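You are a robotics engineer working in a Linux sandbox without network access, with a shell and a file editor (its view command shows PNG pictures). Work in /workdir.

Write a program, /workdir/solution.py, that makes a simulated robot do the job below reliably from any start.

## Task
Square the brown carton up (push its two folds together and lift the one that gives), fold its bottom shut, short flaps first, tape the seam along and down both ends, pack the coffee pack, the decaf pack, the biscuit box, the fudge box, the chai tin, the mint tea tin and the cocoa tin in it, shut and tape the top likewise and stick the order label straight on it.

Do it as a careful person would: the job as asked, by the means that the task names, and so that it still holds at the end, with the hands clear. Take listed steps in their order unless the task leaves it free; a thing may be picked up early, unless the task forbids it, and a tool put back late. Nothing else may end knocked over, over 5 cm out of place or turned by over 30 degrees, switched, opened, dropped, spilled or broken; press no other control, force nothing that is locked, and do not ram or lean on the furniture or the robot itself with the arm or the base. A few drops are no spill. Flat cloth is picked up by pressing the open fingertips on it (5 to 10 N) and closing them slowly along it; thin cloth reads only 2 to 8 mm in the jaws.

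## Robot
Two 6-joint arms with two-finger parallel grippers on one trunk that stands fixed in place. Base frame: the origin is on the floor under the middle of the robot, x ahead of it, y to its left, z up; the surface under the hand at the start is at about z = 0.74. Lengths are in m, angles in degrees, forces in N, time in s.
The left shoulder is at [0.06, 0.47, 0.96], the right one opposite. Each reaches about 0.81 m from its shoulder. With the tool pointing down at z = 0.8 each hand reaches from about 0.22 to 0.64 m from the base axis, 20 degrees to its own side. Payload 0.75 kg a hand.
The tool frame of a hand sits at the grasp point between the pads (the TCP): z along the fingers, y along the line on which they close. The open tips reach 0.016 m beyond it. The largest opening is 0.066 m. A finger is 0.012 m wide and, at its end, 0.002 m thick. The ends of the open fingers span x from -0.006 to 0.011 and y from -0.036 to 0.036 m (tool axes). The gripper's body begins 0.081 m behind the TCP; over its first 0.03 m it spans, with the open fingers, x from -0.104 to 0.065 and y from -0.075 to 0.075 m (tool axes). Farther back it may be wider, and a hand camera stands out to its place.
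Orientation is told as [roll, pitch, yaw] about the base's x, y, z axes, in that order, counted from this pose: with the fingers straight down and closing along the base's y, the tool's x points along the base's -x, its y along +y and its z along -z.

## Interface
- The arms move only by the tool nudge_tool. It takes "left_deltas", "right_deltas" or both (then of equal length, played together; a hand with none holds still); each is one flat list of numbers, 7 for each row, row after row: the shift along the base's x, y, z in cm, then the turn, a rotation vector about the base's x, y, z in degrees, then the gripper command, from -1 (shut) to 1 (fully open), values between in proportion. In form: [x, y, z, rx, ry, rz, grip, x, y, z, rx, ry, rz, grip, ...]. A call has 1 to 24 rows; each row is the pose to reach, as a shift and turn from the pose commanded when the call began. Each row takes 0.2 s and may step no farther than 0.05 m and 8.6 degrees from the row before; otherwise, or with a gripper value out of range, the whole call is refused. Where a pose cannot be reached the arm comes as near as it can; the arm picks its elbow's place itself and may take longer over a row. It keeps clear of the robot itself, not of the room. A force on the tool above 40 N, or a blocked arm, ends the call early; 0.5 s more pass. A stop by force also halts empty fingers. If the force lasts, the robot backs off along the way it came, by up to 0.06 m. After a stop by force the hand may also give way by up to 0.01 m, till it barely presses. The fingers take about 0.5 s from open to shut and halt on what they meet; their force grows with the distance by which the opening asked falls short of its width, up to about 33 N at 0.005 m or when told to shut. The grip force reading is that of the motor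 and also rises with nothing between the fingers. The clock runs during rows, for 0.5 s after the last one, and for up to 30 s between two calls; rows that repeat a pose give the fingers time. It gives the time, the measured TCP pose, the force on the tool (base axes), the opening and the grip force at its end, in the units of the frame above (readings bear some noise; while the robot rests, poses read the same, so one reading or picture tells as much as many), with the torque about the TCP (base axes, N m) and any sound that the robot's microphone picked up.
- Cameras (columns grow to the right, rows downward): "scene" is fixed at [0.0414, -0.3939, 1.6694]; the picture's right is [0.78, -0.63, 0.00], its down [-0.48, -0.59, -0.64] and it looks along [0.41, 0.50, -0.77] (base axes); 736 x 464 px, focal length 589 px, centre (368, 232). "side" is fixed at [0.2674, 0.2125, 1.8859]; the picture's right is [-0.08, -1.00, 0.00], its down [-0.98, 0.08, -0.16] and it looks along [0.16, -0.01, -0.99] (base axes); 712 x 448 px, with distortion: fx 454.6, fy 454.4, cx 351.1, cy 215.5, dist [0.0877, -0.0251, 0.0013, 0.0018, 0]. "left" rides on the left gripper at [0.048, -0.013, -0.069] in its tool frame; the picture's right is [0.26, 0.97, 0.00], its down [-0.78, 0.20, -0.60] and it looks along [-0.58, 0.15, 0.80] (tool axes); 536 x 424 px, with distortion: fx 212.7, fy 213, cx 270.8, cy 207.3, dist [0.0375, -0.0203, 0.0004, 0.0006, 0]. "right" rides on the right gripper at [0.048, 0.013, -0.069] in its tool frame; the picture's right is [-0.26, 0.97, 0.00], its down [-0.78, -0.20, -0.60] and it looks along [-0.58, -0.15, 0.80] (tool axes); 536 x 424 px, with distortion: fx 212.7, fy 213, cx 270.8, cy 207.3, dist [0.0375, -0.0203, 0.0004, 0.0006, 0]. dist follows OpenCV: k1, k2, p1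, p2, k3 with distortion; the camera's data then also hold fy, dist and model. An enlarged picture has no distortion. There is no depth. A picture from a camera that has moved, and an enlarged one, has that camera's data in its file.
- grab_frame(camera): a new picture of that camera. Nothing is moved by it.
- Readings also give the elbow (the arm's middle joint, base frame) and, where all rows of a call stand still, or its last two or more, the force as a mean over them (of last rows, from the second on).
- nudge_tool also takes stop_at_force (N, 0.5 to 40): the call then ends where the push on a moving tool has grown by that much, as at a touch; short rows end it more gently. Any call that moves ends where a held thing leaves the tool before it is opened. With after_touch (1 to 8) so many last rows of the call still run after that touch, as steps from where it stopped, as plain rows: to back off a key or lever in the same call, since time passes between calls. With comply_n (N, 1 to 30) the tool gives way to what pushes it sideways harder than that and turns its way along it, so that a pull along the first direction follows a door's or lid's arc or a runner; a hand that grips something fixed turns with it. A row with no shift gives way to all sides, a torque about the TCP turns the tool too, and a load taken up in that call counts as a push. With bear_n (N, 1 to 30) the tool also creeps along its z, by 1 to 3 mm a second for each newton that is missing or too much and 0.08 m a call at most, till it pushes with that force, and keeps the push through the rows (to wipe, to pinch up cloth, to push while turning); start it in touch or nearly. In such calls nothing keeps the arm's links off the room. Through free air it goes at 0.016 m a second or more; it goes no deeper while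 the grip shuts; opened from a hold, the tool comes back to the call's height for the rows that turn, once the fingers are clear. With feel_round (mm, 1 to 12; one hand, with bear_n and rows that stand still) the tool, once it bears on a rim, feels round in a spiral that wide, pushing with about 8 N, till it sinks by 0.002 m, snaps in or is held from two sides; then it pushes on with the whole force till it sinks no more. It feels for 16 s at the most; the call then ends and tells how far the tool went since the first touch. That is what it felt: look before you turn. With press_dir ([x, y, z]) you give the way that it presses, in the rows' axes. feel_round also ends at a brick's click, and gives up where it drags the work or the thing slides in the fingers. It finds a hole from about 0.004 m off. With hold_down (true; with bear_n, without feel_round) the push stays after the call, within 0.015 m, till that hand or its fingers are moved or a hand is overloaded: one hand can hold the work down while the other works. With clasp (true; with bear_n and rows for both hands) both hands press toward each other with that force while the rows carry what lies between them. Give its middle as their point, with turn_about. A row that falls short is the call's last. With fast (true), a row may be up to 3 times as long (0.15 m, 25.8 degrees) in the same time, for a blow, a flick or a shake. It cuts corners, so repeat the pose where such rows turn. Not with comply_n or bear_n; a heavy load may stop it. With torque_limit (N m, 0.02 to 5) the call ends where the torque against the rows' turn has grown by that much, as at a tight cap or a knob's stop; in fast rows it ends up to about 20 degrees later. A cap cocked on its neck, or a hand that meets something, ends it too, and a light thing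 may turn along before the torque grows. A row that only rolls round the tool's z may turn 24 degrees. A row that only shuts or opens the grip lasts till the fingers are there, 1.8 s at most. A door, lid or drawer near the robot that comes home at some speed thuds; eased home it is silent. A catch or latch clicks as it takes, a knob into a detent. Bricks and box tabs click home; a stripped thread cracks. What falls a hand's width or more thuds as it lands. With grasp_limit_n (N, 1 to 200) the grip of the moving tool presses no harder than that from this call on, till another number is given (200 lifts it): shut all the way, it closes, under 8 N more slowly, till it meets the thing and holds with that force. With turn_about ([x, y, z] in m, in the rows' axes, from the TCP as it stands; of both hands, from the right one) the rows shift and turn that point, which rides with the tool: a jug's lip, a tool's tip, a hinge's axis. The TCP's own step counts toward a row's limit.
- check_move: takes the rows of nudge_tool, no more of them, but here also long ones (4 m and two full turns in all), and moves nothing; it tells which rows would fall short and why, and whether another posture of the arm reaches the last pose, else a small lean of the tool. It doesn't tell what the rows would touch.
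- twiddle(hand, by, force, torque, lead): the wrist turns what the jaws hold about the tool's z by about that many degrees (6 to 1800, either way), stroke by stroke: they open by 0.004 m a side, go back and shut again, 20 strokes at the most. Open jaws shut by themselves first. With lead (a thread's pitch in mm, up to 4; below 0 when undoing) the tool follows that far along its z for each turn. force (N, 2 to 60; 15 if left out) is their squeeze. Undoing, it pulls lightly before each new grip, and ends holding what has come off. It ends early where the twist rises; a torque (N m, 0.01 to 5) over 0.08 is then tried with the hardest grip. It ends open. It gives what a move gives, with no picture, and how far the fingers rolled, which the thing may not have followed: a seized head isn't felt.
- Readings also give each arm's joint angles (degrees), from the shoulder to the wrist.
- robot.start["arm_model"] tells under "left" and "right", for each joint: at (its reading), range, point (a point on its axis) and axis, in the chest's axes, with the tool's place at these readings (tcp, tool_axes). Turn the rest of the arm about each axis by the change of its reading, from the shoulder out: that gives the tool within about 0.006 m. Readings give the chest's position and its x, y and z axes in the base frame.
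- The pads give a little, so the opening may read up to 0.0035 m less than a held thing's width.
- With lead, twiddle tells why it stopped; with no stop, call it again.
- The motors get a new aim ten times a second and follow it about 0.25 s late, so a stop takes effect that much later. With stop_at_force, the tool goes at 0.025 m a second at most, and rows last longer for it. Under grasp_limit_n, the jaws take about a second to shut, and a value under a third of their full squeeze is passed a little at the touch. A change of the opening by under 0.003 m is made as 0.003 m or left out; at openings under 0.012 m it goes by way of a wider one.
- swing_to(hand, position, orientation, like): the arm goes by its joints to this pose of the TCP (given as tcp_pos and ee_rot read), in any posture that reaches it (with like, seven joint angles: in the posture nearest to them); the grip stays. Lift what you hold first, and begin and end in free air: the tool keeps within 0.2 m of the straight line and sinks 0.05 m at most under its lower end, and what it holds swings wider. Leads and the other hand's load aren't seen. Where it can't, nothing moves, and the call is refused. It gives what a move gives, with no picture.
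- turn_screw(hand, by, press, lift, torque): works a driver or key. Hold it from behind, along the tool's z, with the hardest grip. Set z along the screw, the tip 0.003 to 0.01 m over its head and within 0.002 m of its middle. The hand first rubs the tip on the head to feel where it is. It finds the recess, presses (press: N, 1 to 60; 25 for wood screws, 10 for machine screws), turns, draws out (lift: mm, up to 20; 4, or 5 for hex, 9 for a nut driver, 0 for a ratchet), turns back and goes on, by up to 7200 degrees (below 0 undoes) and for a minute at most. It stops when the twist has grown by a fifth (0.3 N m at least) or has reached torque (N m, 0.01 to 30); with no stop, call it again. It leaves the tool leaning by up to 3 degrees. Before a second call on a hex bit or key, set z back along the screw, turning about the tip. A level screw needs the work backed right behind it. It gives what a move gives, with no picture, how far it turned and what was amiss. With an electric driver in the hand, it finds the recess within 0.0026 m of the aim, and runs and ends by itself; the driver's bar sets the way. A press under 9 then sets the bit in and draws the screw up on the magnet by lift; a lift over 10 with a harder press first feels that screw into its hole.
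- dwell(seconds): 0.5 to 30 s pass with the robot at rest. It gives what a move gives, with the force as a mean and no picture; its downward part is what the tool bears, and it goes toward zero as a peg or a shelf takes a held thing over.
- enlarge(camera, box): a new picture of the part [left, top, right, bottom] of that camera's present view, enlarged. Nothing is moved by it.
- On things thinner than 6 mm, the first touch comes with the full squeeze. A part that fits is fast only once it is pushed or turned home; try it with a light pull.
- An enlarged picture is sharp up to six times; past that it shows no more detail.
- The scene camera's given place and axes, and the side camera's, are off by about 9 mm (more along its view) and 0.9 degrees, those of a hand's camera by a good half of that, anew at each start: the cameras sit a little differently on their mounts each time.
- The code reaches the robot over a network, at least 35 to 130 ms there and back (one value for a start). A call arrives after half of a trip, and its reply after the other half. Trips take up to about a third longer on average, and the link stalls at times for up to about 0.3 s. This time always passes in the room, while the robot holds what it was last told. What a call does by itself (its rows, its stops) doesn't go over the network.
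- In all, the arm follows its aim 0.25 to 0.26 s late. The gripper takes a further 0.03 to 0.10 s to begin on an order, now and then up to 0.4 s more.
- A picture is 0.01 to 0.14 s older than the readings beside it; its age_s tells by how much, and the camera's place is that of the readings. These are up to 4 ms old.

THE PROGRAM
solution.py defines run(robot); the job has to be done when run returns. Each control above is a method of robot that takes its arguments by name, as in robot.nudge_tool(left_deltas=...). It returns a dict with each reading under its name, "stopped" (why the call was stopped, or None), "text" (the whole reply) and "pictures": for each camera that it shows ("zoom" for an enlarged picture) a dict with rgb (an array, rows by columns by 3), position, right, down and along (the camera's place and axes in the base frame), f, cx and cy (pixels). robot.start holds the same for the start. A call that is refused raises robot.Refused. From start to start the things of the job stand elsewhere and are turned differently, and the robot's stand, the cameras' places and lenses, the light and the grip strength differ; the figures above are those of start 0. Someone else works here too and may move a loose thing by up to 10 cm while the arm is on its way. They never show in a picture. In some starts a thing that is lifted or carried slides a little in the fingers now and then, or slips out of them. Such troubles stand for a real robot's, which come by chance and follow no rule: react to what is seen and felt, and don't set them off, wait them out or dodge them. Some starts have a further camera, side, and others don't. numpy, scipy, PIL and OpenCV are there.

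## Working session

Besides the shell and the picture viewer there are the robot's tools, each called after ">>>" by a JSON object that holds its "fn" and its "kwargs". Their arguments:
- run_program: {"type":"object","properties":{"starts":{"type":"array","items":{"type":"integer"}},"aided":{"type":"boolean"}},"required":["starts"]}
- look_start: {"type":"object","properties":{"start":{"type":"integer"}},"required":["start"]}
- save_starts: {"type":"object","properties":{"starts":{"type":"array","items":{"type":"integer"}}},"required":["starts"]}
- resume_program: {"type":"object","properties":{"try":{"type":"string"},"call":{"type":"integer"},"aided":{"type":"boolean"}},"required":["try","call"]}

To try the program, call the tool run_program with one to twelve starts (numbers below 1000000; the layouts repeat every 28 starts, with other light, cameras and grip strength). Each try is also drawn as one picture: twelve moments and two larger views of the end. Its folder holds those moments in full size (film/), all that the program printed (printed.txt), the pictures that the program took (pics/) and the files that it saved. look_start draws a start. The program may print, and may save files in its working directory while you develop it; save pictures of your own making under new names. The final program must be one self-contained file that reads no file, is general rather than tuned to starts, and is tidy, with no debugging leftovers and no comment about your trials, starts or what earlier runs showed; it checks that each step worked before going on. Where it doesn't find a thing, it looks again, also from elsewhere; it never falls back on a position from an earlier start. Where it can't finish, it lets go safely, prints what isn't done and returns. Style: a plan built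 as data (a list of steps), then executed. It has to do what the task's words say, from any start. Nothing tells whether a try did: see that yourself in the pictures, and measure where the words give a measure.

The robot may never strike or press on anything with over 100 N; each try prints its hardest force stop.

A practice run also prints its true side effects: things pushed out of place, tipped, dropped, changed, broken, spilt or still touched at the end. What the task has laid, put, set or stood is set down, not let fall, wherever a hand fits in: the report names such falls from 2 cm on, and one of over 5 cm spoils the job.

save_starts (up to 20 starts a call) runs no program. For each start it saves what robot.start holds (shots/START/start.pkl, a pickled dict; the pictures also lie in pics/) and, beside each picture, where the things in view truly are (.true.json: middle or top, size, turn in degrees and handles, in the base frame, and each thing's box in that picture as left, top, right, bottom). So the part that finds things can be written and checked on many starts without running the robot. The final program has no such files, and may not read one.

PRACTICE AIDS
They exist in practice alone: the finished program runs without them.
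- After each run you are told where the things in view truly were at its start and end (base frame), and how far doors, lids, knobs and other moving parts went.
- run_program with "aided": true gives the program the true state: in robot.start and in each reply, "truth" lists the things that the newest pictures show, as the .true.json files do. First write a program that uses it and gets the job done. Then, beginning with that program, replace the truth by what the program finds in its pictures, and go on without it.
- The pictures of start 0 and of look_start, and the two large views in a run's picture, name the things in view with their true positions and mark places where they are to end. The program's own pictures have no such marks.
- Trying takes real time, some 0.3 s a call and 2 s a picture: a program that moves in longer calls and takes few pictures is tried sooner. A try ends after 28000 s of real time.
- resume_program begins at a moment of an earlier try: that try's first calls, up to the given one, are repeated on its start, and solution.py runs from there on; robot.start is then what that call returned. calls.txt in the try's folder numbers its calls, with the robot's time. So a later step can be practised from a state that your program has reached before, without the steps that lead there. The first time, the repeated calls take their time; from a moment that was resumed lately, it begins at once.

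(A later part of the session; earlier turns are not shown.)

```bash
cd /workdir; cat src/dev.py; cat brief.sh; cat ed.py
```

```text
# ================================================================ DEV
import time, pickle, builtins, os, glob, traceback
from PIL import Image
np.set_printoptions(precision=4, suppress=True, linewidth=200)
_log = open('log.txt', 'w')
def print(*a, **k):
    builtins.print(*a, **k, file=_log); _log.flush()
def ints(v): return '(' + ','.join(str(int(round(float(x)))) for x in v) + ')'
class Quit(BaseException): pass
D = dict(truth={}, n=0, job=None, verbose=False)
def now(): return D['job'].rig.reply.get('time', -1)
def st(tag='', who='lr'):
    s = '   %s t=%.1f' % (tag, now())
    for a in D['job'].arms:
        if a.name[0] in who: s += ' | %s p%s e%s r%.1f F%s o%.1f' % (a.name[0], ints(1000*a.pose.p), ints(1000*(a.pose.p - a.aim.p)), a.pose.gap(a.aim)[1], ints(a.force), 1000*a.opening)
    print(s)
class Spy:
    def __init__(self, robot): self.robot, self.start, self.Refused = robot, robot.start, robot.Refused
    def __getattr__(self, k): return getattr(self.robot, k)
    def grab_frame(self, camera):
        r = self.robot.grab_frame(camera=camera); D['truth'] = {t['name']: t for t in r.get('truth') or []}; D.setdefault('all', {}).update(D['truth']); D['shot'] = r
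        return r
def snap(cam='scene', name=None, at=None, size=0.45):
    robot = D['job'].rig.robot; r = robot.grab_frame(cam); p = r['pictures'][cam]
    if at is not None:
        v = View(p); c = v.project(at)[0]; h = size / 2 * v.K[0, 0] / norm(v.pose.p - at); H, W = v.rgb.shape[:2]
        p = robot.enlarge(camera=cam, box=[int(b) for b in (max(0, c[0] - h * 1.5), max(0, c[1] - h), min(W, c[0] + h * 1.5), min(H, c[1] + h))])['pictures']['zoom']
    Image.fromarray(p['rgb']).save('%s.png' % (name or 's%04d' % now()))
def true_box(T=None):
    from scipy.optimize import least_squares
    T={k.replace('brown carton ',''):t for k,t in (T or D['truth']).items() if 'pivot' in t}
    if len(T)<2: return None
    phi=[t['now'] if k!='back wall' else 180-t['now'] for k,t in T.items() if 'wall' in k]
    def model(phi):
        c,s=math.cos(math.radians(phi)),math.sin(math.radians(phi)); u=vec(-c,s,0); n=vec(s,c,0); m={}
        for e,sg in (('bottom',-1),('top',1)):
            m['front %s flap'%e]=(-0.085*u+vec(0,-0.00175,0.051*sg),-sg*X); m['back %s flap'%e]=(0.085*u+vec(0,0.00175,0.051*sg),sg*X)
            m['right %s flap'%e]=(-0.12*X-0.00175*n+0.047*sg*Z,sg*u); m['left %s flap'%e]=(0.12*X+0.00175*n+0.047*sg*Z,-sg*u)
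        m['right wall']=(-0.12*X-0.085*u,-Z); m['back wall']=(-0.12*X+0.085*u,-Z); m['left wall']=(0.12*X+0.085*u,-Z)
        return m
    def res(x):
        P=Pose(x[:3],from_turn(x[3:6])); m=model(x[6])
        return np.concatenate([np.r_[P@m[k][0]-t['pivot'],0.05*(P.R@m[k][1]-t['axis'])] for k,t in T.items()]+[[(x[6]-p)*0.01 for p in phi],[(x[6]-90)*1e-5]])
    best=None
    for r in ([70,70,70],[0,0,0],[170,0,0],[0,170,0],[0,0,170],[120,120,0]):
        b=least_squares(res,np.r_[0.45,0,0.85,r,90]); best=b if best is None or b.cost<best.cost else best
        if best.cost<1e-5: break
    x=best.x
    return Pose(x[:3],from_turn(x[3:6])),x[6],{k.replace(' bottom flap','B').replace(' top flap','T'):round(t['now']) for k,t in T.items() if 'flap' in k}
def box_line(T=None):
    c=D['job'].carton; b=true_box(T); s='est %s y%.0f sh%.0f U%s'%(ints(1000*c.pose.p),c.state[2],c.state[3],ints(c.state[8:]))
    if b:
        B,phi,fl=b; hd=lambda P: math.degrees(math.atan2(P.R[1,0],P.R[0,0]))
        s+=' | err%s %.1f up%s phi%.0f '%(ints(1000*(c.pose.p-B.p)),wrap(hd(c.pose)-hd(B),180),ints(10*B.R[:,2]),phi)+' '.join(sorted('%s%s=%d'%(k[0],k[-1],v) for k,v in fl.items() if abs(v)>2))
    return s
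def thing_line(t):
    tr=next((v for k,v in D.get('all',{}).items() if k.endswith(t.name)),None)
    if t.pose is None: return t.name[:4]+' none'
    return '%s%s'%(t.name[:4],ints([*(1000*(t.state[:2]-tr['centre'][:2])),wrap(t.state[2]-tr['yaw'],t.period)])+('T%d'%tr['tilt'] if tr.get('tilt',0)>3 else '') if tr else '?')
def keep(views, tag):
    D['n'] += 1
    job=D['job']
    pickle.dump(dict(views=[dict(jpg=cv2.imencode('.png',v.rgb)[1],pose=(v.pose.p,v.pose.R),K=v.K,dist=v.dist,arm=v.arm.name,grey=v.arm.grey,clear=np.packbits(v.clear),tool=(v.arm.pose.p,v.arm.pose.R)) for v in views],
        carton=(job.carton.state,job.carton.lying),things={t.name:t.state for t in job.things},truth=D.get('all'),fresh=D['truth']),open('v%04d_%s.pkl'%(now(),tag),'wb'))
def wrapm(cls, name, after=None, before=None):
    if not hasattr(cls,name): return
    f=getattr(cls,name)
    def g(self,*a,**k):
        if before: before(self,*a,**k)
        r=f(self,*a,**k)
        if after: after(self,r,*a,**k)
        return r
    g.__name__=name; setattr(cls,name,g)
_refine,_match=refine,match
def refine(views,thing,*a,**k):
    r=_refine(views,thing,*a,**k); D['q']=r; D['views']=views; return r
def match(views,thing,*a,**k):
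    before=thing.state; r=_match(views,thing,*a,**k); D['m']=r; D['views']=views; D['moved']=thing.state-before; return r
_look=Rig.look
def _look2(self,arm):
    v=_look(self,arm); D.setdefault('recent',[]).append(D['truth']); return v
Rig.look=_look2
def merged(n):
    T={}
    for t in D['recent'][-n:]: T.update(t)
    return T
wrapm(Eyes,'watch',lambda j,r,*a:(print('   watch t=%.0f m%.2f q%.2f n%d'%(now(),D['m'],D['q'],len(r)),box_line(merged(len(a) or 2))),keep(r,'watch')))
def _conf(j,r,t,views):
    if t is j.carton:
        if not r or D['verbose']: print('   confirm',r,'m%.2f'%D['m'],ints(D['moved'][:3]*vec(1000,1000,1)),box_line(merged(len(views))))
    else: print('   confirm',r,'q%.2f'%D['q'],thing_line(t))
    keep(views,'confirm')
wrapm(Eyes,'confirm',_conf)
wrapm(Eyes,'pick_out',lambda j,r,t,v,a:(print('   pick_out',r,'q%.2f'%D.get('q',0),thing_line(t)),len(v)<5 and keep(v,'pick')))
wrapm(Eyes,'survey',lambda j,r:print('   ',*[thing_line(t) for t in j.things],box_line(D['all'])))
def gun_line(job):
    t=D['truth'].get('red tape gun'); h=job.held; h.arrange(h.state); P=h.pose@Pose((0,0,0.029))
    return 'gun %s %s '%(ints(1000*h.state[:3]),np.round(h.state[3:],1))+(t and 'err %s yaw %.1f tilt %.1f'%(ints(1000*job.carton.top.R.T@(P.p-t['centre'])),wrap(math.degrees(math.atan2(P.R[1,0],P.R[0,0]))-t['yaw']),math.degrees(math.acos(P.R[2,2]))-t['tilt']) or '')
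wrapm(Taper,'tape',lambda j,r,*a:D.update(taping=0),lambda j,*a:D.update(taping=1))
def _cg(j,r):
    q=_refine(D['views'],j.held,(0.01,0.001,0.005,1.5,8,2)); print('   check t=%.0f q%.2f'%(now(),q),gun_line(j)); keep(D['views'],'gun')
wrapm(Taper,'check_gun',_cg)
def roller_line(j):
    R,T=j.right,j.carton.top; P=T.inv()@R.pose@R.in_hand
    return 'roller %s tilt %.1f skew %.1f pitch %.0f F%s load %.1f o%.1f left %s'%(ints(1000*(P@j.gun.contact)),math.degrees(P.R[2,2]),math.degrees(P.R[0,2]),math.degrees(math.asin(-P.R[2,0])),ints(T.R.T@R.felt()),norm(R.load),1000*R.opening,ints(1000*(j.left.pose.p-j.left.aim.p)))
_take = Rig.take
def _take2(self, reply):
    extra = [l for l in reply['text'].split('\n') if not l.startswith(('time:', 'left_', 'right_', 'chest')) and 'joints allow' not in l and 'stops so far' not in l and l!='heard: rip']
    if extra: print('  >> t=%.1f' % reply.get('time', -1), ' / '.join(extra)[:170])
    _take(self, reply)
    if D['verbose']>1: st()
    if D.get('taping') and (D['verbose'] or 'snap' in reply['text']): print('     t=%.1f'%now(),roller_line(D['job']),'rip' if 'rip' in reply['text'] else '')
Rig.take = _take2
def flat(v):
    return ('Pose',v.p,v.R) if isinstance(v,Pose) else v
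def unflat(v):
    return Pose(v[1],v[2]) if isinstance(v,tuple) and len(v)==3 and isinstance(v[0],str) and v[0]=='Pose' else v
def plain(o): return {k:flat(v) for k,v in vars(o).items() if isinstance(v,(Pose,np.ndarray,int,float,bool,str,type(None),np.floating,np.bool_))}
def save(job,where):
    d=dict(where=where,job=plain(job),arms=[plain(a) for a in job.arms],things=[plain(t) for t in job.things],carton=plain(job.carton),truth=D.get('all'),held=job.held.state if job.right.holds is job.gun else None,holds=[a.holds and a.holds.name for a in job.arms])
    pickle.dump(d,open('/workdir/states/%s_%07.1f.pkl'%(os.getpid(),now()),'wb'))
def restore(job):
    t=job.rig.robot.start['time']; best=None
    if t<1: return (0,0)
    for f in sorted(glob.glob('/workdir/states/*.pkl'),key=os.path.getmtime):
        dt=t-float(f.split('_')[-1][:-4])
        if -25<dt<25:
            d=pickle.load(open(f,'rb')); e=sum(np.abs(s['joints']-a.joints).sum() for s,a in zip(d['arms'],job.arms))+0.02*abs(dt)
            if best is None or e<=best[0]+0.01: best=(e,d)
    print('resume',best and (round(best[0],2),best[1]['where']))
    d=best[1]; D['all']=d['truth'] or {}
    for o,s in zip([job,job.carton,*job.arms,*job.things],[d['job'],d['carton'],*d['arms'],*d['things']]): vars(o).update({k:unflat(v) for k,v in s.items() if o not in job.things or k in ('state','pose','on_table')})
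    job.carton.arrange(job.carton.state)
    for a in job.arms: a.read(job.rig.reply)
    for a,n in zip(job.arms,d.get('holds',[None,None])): a.carry(n and next(t for t in job.things if t.name==n),a.in_hand)
    if job.gun_home is None: job.gun_home=job.gun.state
    if d.get('held') is not None: job.held=HeldGun(job.gun,job.right); job.held.arrange(d['held'])
    return d['where']
def good_line(job,t):
    tr=D['truth'].get(t.name); T=job.carton.top; b=true_box(); T=T.shifted(b[0].p-job.carton.pose.p) if b else T
    return tr and 'at%s yaw %d tilt %d'%(ints(1000*(T.inv()@vec(*tr['centre']))),wrap(tr['yaw']-job.carton.state[2],t.period),tr['tilt'])
_search=search
def search(*a):
    D['search']=r=_search(*a); D['views']=a[0]; return r
wrapm(Packer,'sees_inside',lambda j,r,t:(print('   inside',r,'fit %.2f'%D['search'][1],good_line(j,t)),keep(D['views'],'packed')))
wrapm(Packer,'nudge',lambda j,r,t:print('   turned t=%.0f'%now(),ints(t.state*vec(1000,1000,1))),lambda j,t:print('   turn',t.name,ints(t.state*vec(1000,1000,1))))
wrapm(Packer,'lift',lambda j,a,t,c:print('   lifted %s t=%.0f %s g%s z%s o%.1f'%(t.name,now(),a.name,ints(1000*a.in_hand.inv().p),ints(100*a.in_hand.inv().R[:,2]),1000*a.opening)))
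wrapm(Packer,'spare_place',lambda j,r,a,b:print('   spare place',a.holds.name,ints(a.holds.state*vec(1000,1000,1))))
wrapm(Eyes,'set_down',lambda j,r,a,*b,**k:st('set down',a.name[0]))
_share=taped_share
def taped_share(views,*a):
    r=_share(views,*a); print('   taped share %.2f'%r); keep(views,'tape'); return r
def label_line(job):
    tr=D['truth'].get('order label'); return tr and 'label at%s yaw %.1f tilt %d'%(ints(1000*(job.carton.top.inv()@vec(*tr['centre']))),wrap(tr['yaw']+90-job.carton.state[2],180),tr['tilt'])
wrapm(Labeller,'is_labelled',lambda j,r:print('   labelled',r,label_line(j),box_line()))
wrapm(Labeller,'has_label',lambda j,r:print('   has label',r,'q%.2f'%D['q']))
_play=Rig.play
def _play2(self,rows,touching=(),**o):
    n=D.get('trace')
    if not n or not touching or not D.get('trace_on',lambda:True)(): return _play(self,rows,touching,**o)
    for k in range(0,len(next(iter(rows.values()))),n):
        _play(self,{a:r[k:k+n] for a,r in rows.items()},touching,**o); self.robot.grab_frame('scene'); b=true_box()
        s='   t=%.1f'%now()
        for a in touching: s+=' %s tip%s e%s F%s'%(a.name[0],ints(1000*(a.pose@vec(0.0025,0,0.016))),ints(1000*(a.pose.p-a.aim.p)),ints(a.felt()))
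        print(s,b and 'box%s x%s phi%.0f %s'%(ints(1000*b[0].p),ints(100*b[0].R[:,0]),b[1],' '.join('%s%s=%d'%(k[0],k[-1],v) for k,v in b[2].items() if abs(v)>2)))
        if D.get('snaps'): snap('scene',None,D['job'].carton.pose.p,0.4)
Rig.play=_play2
def _push_line(self,r,*a,**k):
    if D.get('tips') and D['step']==D['tips']: print('     t=%.1f'%now(),*['%s%s F%s'%(a.name[0],ints(1000*(a.pose@vec(0.0025,-0.033*(a.opening>0.03),0.016))),ints(a.felt())) for a in self.arms],'%.1f'%(1000*norm(self.left.pose@vec(0.0025,0,0.016)-self.right.pose@vec(0.0025,-0.033,0.016))))
wrapm(Rig,'follow',_push_line)
wrapm(Job,'recover',lambda j,r:(D.update(recovered=True),print('   recovered t=%.0f'%now())))
def run(robot):
    job=D['job']=Job(Spy(robot)); first=restore(job); t0=time.time(); first=globals().get('FIRST') or first
    def failed(e):
        st('FAILED'); snap('scene',None,job.carton.pose.p if job.carton.pose else vec(0.4,0,0.8),0.6); job.carton.pose and print('   ',box_line())
        if 'views' in D: keep(D['views'],'fail')
        D['fails']=D.get('fails',0)+1
        if D['fails']>MOST_FAILS: print('quit:',e); raise Quit()
    def logged(i,j,step,check=False):
        def f(job,*a):
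            if D.get('skip',0)>j and not check: return
            D['skip']=0; D['step']=(i,j)
            if STOP and (i,j)>=STOP: save(job,(i,j)); print('STEP %d.%d stop t=%.1f'%(i,j,now())); snap('scene','end',job.carton.pose.p); raise Quit()
            save(job,(i,j))
            if not check: print('STEP %d.%d %s %s t=%.1f'%(i,j,step.__name__,a[0] if a else '',now()))
            try: r=step(job,*a)
            except Failed as e: failed(e); raise
            except Exception: print(traceback.format_exc()); raise
            if check and not r:
                print('STEP %d.%d check false t=%.1f'%(i,j,now()))
                if not D.get('recovered'): failed('check')
            D['recovered']=False
            return r
        return f
    try:
        D['skip']=first[1]
        if 'experiment' in globals(): return experiment(job)
        for i,(name,steps,check) in enumerate(PLAN):
            own=lambda j,s,c=False:(logged(i,j,getattr(Job,s[0].__name__),c),*s[1:])
            if i>=first[0] and not do_stage(job,name,[own(j,s) for j,s in enumerate(steps)],own(len(steps),check,True)): print('NOT DONE',name); job.let_go(); break
        else:
            print('ALL DONE t=%.0f real %.0f'%(now(),time.time()-t0)); save(job,(len(PLAN),0)); snap('scene','end',job.carton.pose.p)
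    except Quit: pass
    except Exception: print(traceback.format_exc())
_play5=Rig.play
def _play6(self,rows,touching=(),**o):
    name=D.get('good'); job=D['job']; a=next(iter(rows))
    if not name or len(rows)>1 or not any(norm((r[0].p-job.carton.pose.p)[:2])<0.12 and r[0].p[2]<0.95 for r in rows[a]): return _play5(self,rows,touching,**o)
    for k in range(0,len(rows[a]),2):
        _play5(self,{a:rows[a][k:k+2]},touching or [a],**o); self.robot.grab_frame(a.name); T=job.carton.top.inv()
        print('   t=%.1f tcp%s e%s o%.0f F%s'%(now(),ints(1000*(T@a.pose.p)),ints(1000*T.R@(a.pose.p-a.aim.p)),1000*a.opening,ints(T.R@a.felt())),good_line(job,job.goods[name]))
Rig.play=_play6
#!/bin/bash
# brief.sh n : condensed logs
[ ${1:-1} -gt 12 ] && { echo "n is a COUNT of last runs"; exit; }
cd /workdir; date; ./logs.sh ${1:-1} 'confirm True|pick_out True|check t=|set down|lifted|watch t=|STEP \d+\.\d (watch|shift|survey|make_room)|STEP (7|8|9|1[0-3])\.2 pack|taped share (1|0.9)|inside True|tape\(' | python3 -c "
import sys,re
out='';
for l in sys.stdin:
    l=l.rstrip(); m=re.match(r'STEP (\d+\.\d) (\w+).* t=(\d+).* call (\d+)',l)
    if m and m[2]!='check': out+=' %s:%s@%s#%s'%(m[1],m[2][:6],m[3],m[4]); continue
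    if out: print(out); out=''
    print(l[:230])
print(out)"
def _p(f): return '/workdir/src/'+f+('' if f.endswith('.py') else '.py')
def sub(f,a,b):
    s=open(_p(f)).read(); assert s.count(a)==1,(f,a,s.count(a)); open(_p(f),'w').write(s.replace(a,b))
def cut(f,a,b,new):
    """replace from marker a up to marker b (None: the end)"""
    s=open(_p(f)).read(); i=s.index(a); j=s.index(b,i) if b else len(s); open(_p(f),'w').write(s[:i]+new+s[j:])
```

```bash
cd /workdir; ls runs/182_start18 runs/182_start18/film; cat runs/182_start18/printed.txt; tail -20 runs/182_start18/calls.txt | cut -c1-220; ls runs/182_start18/pics | tail -8
```

```text
runs/182_start18:
calls.txt
film
film.png
pics
printed.txt
solution.py

runs/182_start18/film:
00_0s.png
01_60s.png
02_86s.png
03_135s.png
04_198s.png
05_252s.png
06_354s.png
07_438s.png
08_600s.png
09_826s.png
10_921s.png
11_1057s.png
pack the biscuit box: stopped in row 5 (left hand): the held thing left the tool; the commanded pose is now the measured one
shut and tape the top: stopped in row 17 (right hand): the held thing left the tool; the commanded pose is now the measured one
Done.
663 1023.6 s nudge_tool
664 1028.2 s nudge_tool
665 1028.3 s grab_frame
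666 1029.3 s nudge_tool
667 1031.7 s nudge_tool
668 1034.6 s nudge_tool
669 1035.4 s nudge_tool
670 1036.2 s nudge_tool
671 1037.0 s nudge_tool
672 1038.2 s nudge_tool
673 1039.6 s nudge_tool
674 1042.0 s nudge_tool
675 1043.2 s nudge_tool
676 1048.4 s nudge_tool
677 1049.4 s nudge_tool
678 1052.6 s nudge_tool
679 1053.8 s nudge_tool
680 1056.5 s nudge_tool
681 1056.6 s grab_frame
682 1056.7 s grab_frame
712_right.json
712_right.png
717_left.json
717_left.png
733_left.json
733_left.png
734_right.json
734_right.png
```

```bash
cd /workdir; cat src/pack.py | sed -n 1,255p
```

```text
# ---------------------------------------------------------------- the job: packing

PACKING_YAW, FLOOR, WORK_RADIUS = -55, -0.0965, 0.165
SLOTS = {"coffee pack": (-0.055, 0.058), "decaf pack": (0.055, 0.058), "biscuit box": (-0.045, -0.058), "fudge box": (0.06, -0.058),
         "chai tin": (0.063, -0.003), "mint tea tin": (0.005, -0.003), "cocoa tin": (-0.06, -0.003)}


def way_down(pose):
    """The poses by which a hand comes to a good."""
    return [pose.back(0.08).shifted(0.025 * Z), pose.back(0.022).shifted(0.015 * Z), pose]


def pushed_round(item, end, side, angle):
    """A good's pose once a push on a long side, near an end, has turned it so far."""
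    pivot = -end * X * (0.27 * norm(item.size[:2])) ** 2 / (item.size[0] / 2 - 0.011)
    return item.pose.turned(Z, -end * side * angle, item.pose @ pivot)


def way_round(item, end, side, angle, axes):
    """The poses by which shut fingers with these axes push a good round."""
    def hand(share, off=0.0, up=0.0):
        pose = pushed_round(item, end, side, angle * share)
        off += 0.006 + max(0.0, 0.014 * side * pose.R[:, 1] @ axes[:, 2] / -axes[2, 2])
        return fingertip(pose @ (item.size * vec(end / 2, side / 2, 1) + vec(-0.011 * end, side * off, up - 0.014)), axes)
    return [hand(0, 0.01, 0.03).back(0.06), hand(0, 0.01, 0.025), hand(0, 0.01), *map(hand, np.linspace(0, 1, 5)), hand(1, 0.008, 0.02).back(0.05)]


def way_along(item, shift, axes):
    """The poses by which shut fingers with these axes draw a good along by its top."""
    hand = lambda share, up=0.0: fingertip(item.pose @ (Z * (item.size[2] + 0.002 + up)) + share * shift, axes)
    return [hand(0, 0.03).back(0.05), hand(0, 0.03), hand(0, 0.012), *map(hand, (0, 0, 0.5, 1)), hand(1, 0.03).back(0.03)]


def way_in(arm, top, item, grasp):
    """The best way of a good from above the carton into its slot, with its score; goods along a wall go in tilted."""
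    (x, y), options = SLOTS[item.name], []
    row = round(y / 0.06)
    for yaw, tilt, dx in product((0, 180), (20, 24, 26, 28) if row else (0,), (0, -0.008, 0.008)):
        slot = Pose((x + dx, y, FLOOR + 0.003), rot(Z, yaw)).turned(X, row * tilt, vec(0, y - row * item.size[1] / 2, FLOOR + 0.003))
        hull = slot @ grasp @ HAND_HULL
        gaps = (vec(LENGTH, WIDTH) / 2 - np.abs(hull[:, :2])).min(1) + 0.005 * (HAND_HULL[:, 2] < -0.1)  # what comes later only brushes the flaps aside
        fit = gaps[hull[:, 2] < FLAP + 0.012].min()
        if fit > 0.005:
            low = top @ slot @ grasp
            above = [low.shifted(0.22 * Z).turned(np.cross(low.p - arm.shoulder, Z), turn) for turn in (0, 10, 20, 30)]
            way = [next((pose for pose in above if arm.slack(pose) > 5), above[-1]), low.shifted(0.11 * Z), low]
            options.append((less(ease(arm, way, enough=6), abs(dx) / 0.01 - dx * np.sign(x) / 0.02 + tilt / 15 - min(fit, 0.014) / 0.0015), way))
    return max((option for option in options if option[0] is not None), key=lambda option: option[0], default=None)


def packing_carton():
    """The carton as it is to stand for packing."""
    carton = Carton()
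    carton.lying = False
    carton.arrange(np.r_[SPOT, PACKING_YAW, 90, np.full(4, 90), np.zeros(4)])
    return carton


class Packer(Taper):
    """Moves the goods."""

    def picks(self, item, blocks, pose=None):
        """The free ways to take a good by its long sides: (score, (arm, the good's turn that the grasp is told in, grasp))."""
        spare = 0.4 * (item.size[0] - item.size[1])
        for arm in self.arms:
            room = self.rig.clearance(arm, 0.064, blocks)
            for along, tilt, yaw in product({0.0, -spare, spare}, (0, -12, 12, -24, 24, -33, 33, -41, 41, -48, 48), range(0, 360, item.period)):
                turn, grasp = Pose(R=rot(Z, yaw)), fingertip(vec(along, 0, item.size[2] - 0.018), tool_axes(lean(tilt, 0), Y))
                way = way_down((pose or item.pose) @ turn @ grasp)
                score = ease(arm, way[::-1]) and room(way[0]) > 0.01 and ease(arm, way[:0:-1], room, 8)
                if score:
                    yield score - abs(along) / 0.01 - 2 * (tilt / 30) ** 2, (arm, turn, grasp)

    def nudges(self, item, blocks):
        """The free ways to draw or turn a good on the table, best so that it can then be gripped: (score, (arm, way, force, its pose then))."""
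        arm = min(self.arms, key=lambda arm: norm(item.pose.p - arm.shoulder))
        room, out = self.rig.clearance(arm, 0, blocks), math.degrees(math.atan2(*(item.pose.p - arm.shoulder)[1::-1]))
        shifts = [-length * heading(out + aside) for length, aside in product((0.05, 0.09, 0.13), (0, 30, -30, 55, -55))]
        moves = [(item.pose.shifted(shift), partial(way_along, item, shift), 2 * unit(shift) - 4 * Z, norm(shift) / 0.05) for shift in shifts]
        moves += [(pushed_round(item, *manner), partial(way_round, item, *manner), np.zeros(3), 3 + manner[2] / 30)
                  for manner in product((1, -1), (1, -1), (25, 40, 55, 70))]
        for pose, way_for, force, cost in moves:
            gap = gap_to(blocks[1:], np.vstack([item.pose.toward(pose, share) @ item.balls[:, :3] for share in (0.5, 0.75, 1)]))
            then = sorted(score for score, _ in self.picks(item, blocks, pose)) if gap > 0.03 else []
            gain = then[-1] + min(len(then), 12) / 2 if then else -60 * norm(pose.p - arm.shoulder)
            for tilt, roll in product((15, 25, 33, 41), (1, -1)) if then or (gap > 0.03 and force.any()) else []:
                way = way_for(tool_axes(lean(tilt, out), roll * heading(out + 90)))
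                score = ease(arm, way) and ease(arm, way, room, 6)
                if score:
                    yield score + gain + min(gap, 0.06) / 0.005 - tilt / 8 - cost, (arm, way, force, pose)

    def plan_packing(self, item, carton):
        """The best pick that takes a good straight into a carton, if there is one."""
        best = (-np.inf, None)
        for score, (arm, turn, grasp) in sorted(self.picks(item, self.obstacles(item, self.carton) + carton.bulk()), key=lambda pick: -pick[0]):
            way = score + 16 > best[0] and way_in(arm, carton.top, item, grasp)
            if way and score + way[0] > best[0]:
                best = (score + way[0], (arm, turn, grasp))
        return best[1]

    def lift(self, item, choose):
        """Takes a good up by the pick that `choose` gives; gives the arm that has it."""
        rig = self.rig

        def plan():
            arm, turn, grasp = pick = choose()
            self.stand_back(rig.other(arm))
            return {arm: way_down(item.pose @ turn @ grasp)[:2]}, pick

        arm, turn, grasp = self.approach(item, plan)
        way = way_down(item.pose @ turn @ grasp)
        rig.move(arm, way[1], way[2], speed=0.08)
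        if not -0.008 < rig.grip(arm, 0, hold=9, grasp_limit_n=12) - item.size[1] < 0.007:
            raise Failed("the %s isn't between the fingers" % item.name)
        item.on_table = False
        arm.carry(item, grasp.inv())
        rig.push(arm, way[1], way[0], speed=0.1)
        return arm

    def nudge(self, item):
        """Draws or turns a good with a fingertip to where it can be gripped."""
        rig = self.rig

        def plan():
            arm, way, force, pose = best_of(self.nudges(item, self.obstacles(item)), "reach the " + item.name)
            self.stand_back(rig.other(arm))
            return {arm: way[:2]}, (arm, [item.pose.inv() @ hand for hand in way], force, pose)

        arm, way, force, pose = self.approach(item, plan)
        way = [item.pose @ hand for hand in way]
        rig.grip(arm, 0, grasp_limit_n=200)
        rig.move(arm, way[1], way[2], speed=0.06)
        rig.push(arm, *way[3:], load=[force * Z] + [force] * (len(way) - 5) + [np.zeros(3)], speed=0.04)
        item.arrange(place_of(pose))
        self.find(item)

    def spare_place(self, arm, busy):
        """The hand's way to a free place, outside some circles, from where the good that it holds can be packed."""
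        item, carton, blocks = arm.holds, self.carton, self.obstacles()[1:]
        room, came_from = self.rig.clearance(arm, 0.066, blocks), item.state
        busy = busy + [(SPOT, WORK_RADIUS + 0.06)] + [(carton.state[:2] + (0, y), 0.13) for y in (-0.3, 0.17) if carton.lying]
        spots = [vec(x, y, TABLE) for x in np.arange(0.29, 0.63, 0.025) for y in np.arange(-0.45, 0.56, 0.025)
                 if all(norm(at - (x, y)) > radius for at, radius in busy)]
        cost = lambda spot: (norm(spot[:2] - came_from[:2]) - 5 * min(gap_to(blocks, [spot]), 0.09)
                             + 3 * max(0.55, min(norm((spot - other.shoulder)[:2]) for other in self.arms)))
        for spot in sorted(spots, key=cost)[:80]:
            for yaw in range(0, 360, 30):
                item.arrange([*spot[:2], yaw])
                way = way_down(item.pose @ arm.in_hand.inv())
                free = gap_to(blocks, item.pose @ item.balls[:, :3]) > 0.045 and ease(arm, way[::-1])
                if free and (ease(arm, way, room) or 0) > 7 and self.plan_packing(item, packing_carton()):
                    return way
        raise Failed("there is no place for the " + item.name)

    def put_aside(self, arm, *busy):
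        way = self.spare_place(arm, list(busy))
        self.rig.travel({arm: way[:2]})
        self.rig.settle(arm)
        self.set_down(arm, way[2], 0.066)
        self.rig.move(arm, way[1], way[0], speed=0.12)

    def can_move(self, item, blocks):
        return any(self.picks(item, blocks)) or any(self.nudges(item, blocks))

    def fetch(self, item):
        """Brings a good to where it is out of the way and easier to pack from, or else the neighbour that hems it in."""
        busy = []
        if not self.can_move(item, self.obstacles(item)):
            busy.append((item.state[:2], 0.25))
            near = sorted((other for other in self.goods.values() if other is not item and other.on_table and other.gap(item.state) < 0.2
                           and self.can_move(other, self.obstacles(other))), key=lambda other: other.gap(item.state))
            item = next((other for other in near if self.can_move(item, self.obstacles(item, other))), (near + [item])[0])
        if any(self.picks(item, self.obstacles(item))):
            self.put_aside(self.lift(item, lambda: best_of(self.picks(item, self.obstacles(item)), "take the " + item.name)), *busy)
        else:
            self.nudge(item)

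    def in_the_way(self):
        """The goods that lie where the carton is to be worked on, or that no hand could get at once it stands there."""
        blocks = ROOM + packing_carton().bulk()
        return [item for item in self.goods.values() if item.gap(SPOT) < WORK_RADIUS or not self.can_move(item, blocks)]

    def make_room(self):
        for item in self.in_the_way():
            for _ in range(3):
                if item in self.in_the_way():
                    self.fetch(item)

    def has_room(self):
        return not self.in_the_way()

    def lower(self, arm, above, low):
        """Lowers a good into the carton in short steps, and a little aside if it or the hand meets something; gives where to let go."""
        x, y = np.round(np.array(SLOTS[arm.holds.name]) / 0.06)
        for aside in ((0, 0, 0), (-x, -y or 1, 0), (-x, -2 * y or -1, 0)):
            shift = 0.006 * self.carton.top.R @ aside
            self.rig.move(arm, above.shifted(shift), speed=0.12)
            self.rig.settle(arm)
            for height in (0.08, 0.06, 0.04, 0.02):
                self.rig.move(arm, low.shifted(shift + height * Z), speed=0.1)
                if arm.pose.p[2] - arm.aim.p[2] > 0.007:
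                    self.rig.push(arm, arm.aim)
                if arm.pose.p[2] - arm.aim.p[2] > 0.007:
                    break
            else:
                return low.shifted(shift)
        if arm.pose.p[2] - low.p[2] > 0.04:
            raise Failed("the %s doesn't go down into the carton" % arm.holds.name)
        return arm.aim

    def pack(self, name):
        rig, item, carton = self.rig, self.goods[name], self.carton

        def choose():
            for _ in range(4):
                pick = self.plan_packing(item, carton)
                if pick:
                    return pick
                self.fetch(item)
            raise Failed("there is no way to pack the " + name)

        arm = self.lift(item, choose)
        way = way_in(arm, carton.top, item, arm.in_hand.inv())[1]
        rig.travel({arm: way[:1]})
        if not self.confirm(carton, [rig.look(rig.other(arm))]):
            raise Failed("the carton has moved")
        low = self.lower(arm, *way[1:])
        upright = (low @ arm.in_hand).R[:, 2]
        self.set_down(arm, low, 0.066 if upright[2] < 0.99 else item.size[1] + 0.008)
        item.on_table = False
        rig.push(arm, low.shifted(0.022 * upright), way[1], way[0], speed=0.12)

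    def sees_inside(self, item):
        """Looks down into the carton for a good."""
        floor = self.carton.top @ Pose(FLOOR * Z)
        for arm in self.arms:
            for x, y, z in ((0, 0.01, 0.34), (-0.05, 0.04, 0.33), (0.03, 0.07, 0.33)):
                pose = self.rig.vantage(arm, floor.p, [floor.p + vec(x, y * arm.side, z)])
                if pose:
                    self.rig.travel({arm: [pose, pose]}, grip=1)
                    views = [self.rig.look(arm)]
                    for area in (around(floor @ (*SLOTS[item.name], 0), 0.02), around(floor.p, 0.11)):
                        place, fit = search(views, item, area)
                        if fit > 0.4 and np.all(np.abs(floor.inv() @ vec(*place[:2], TABLE))[:2] < (LENGTH / 2 - 0.01, WIDTH / 2 - 0.01)):
                            return True
            self.stand_back(arm)
        return False

    def is_packed(self, name):
        """Looks for a good where it was left, in the carton or on the table, and if it isn't seen there, in the other place."""
        item = self.goods[name]
        here, there = (self.seek, self.sees_inside) if item.on_table else (self.sees_inside, self.seek)
        if not here(item) and there(item):
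            item.on_table = not item.on_table
        return not item.on_table
```

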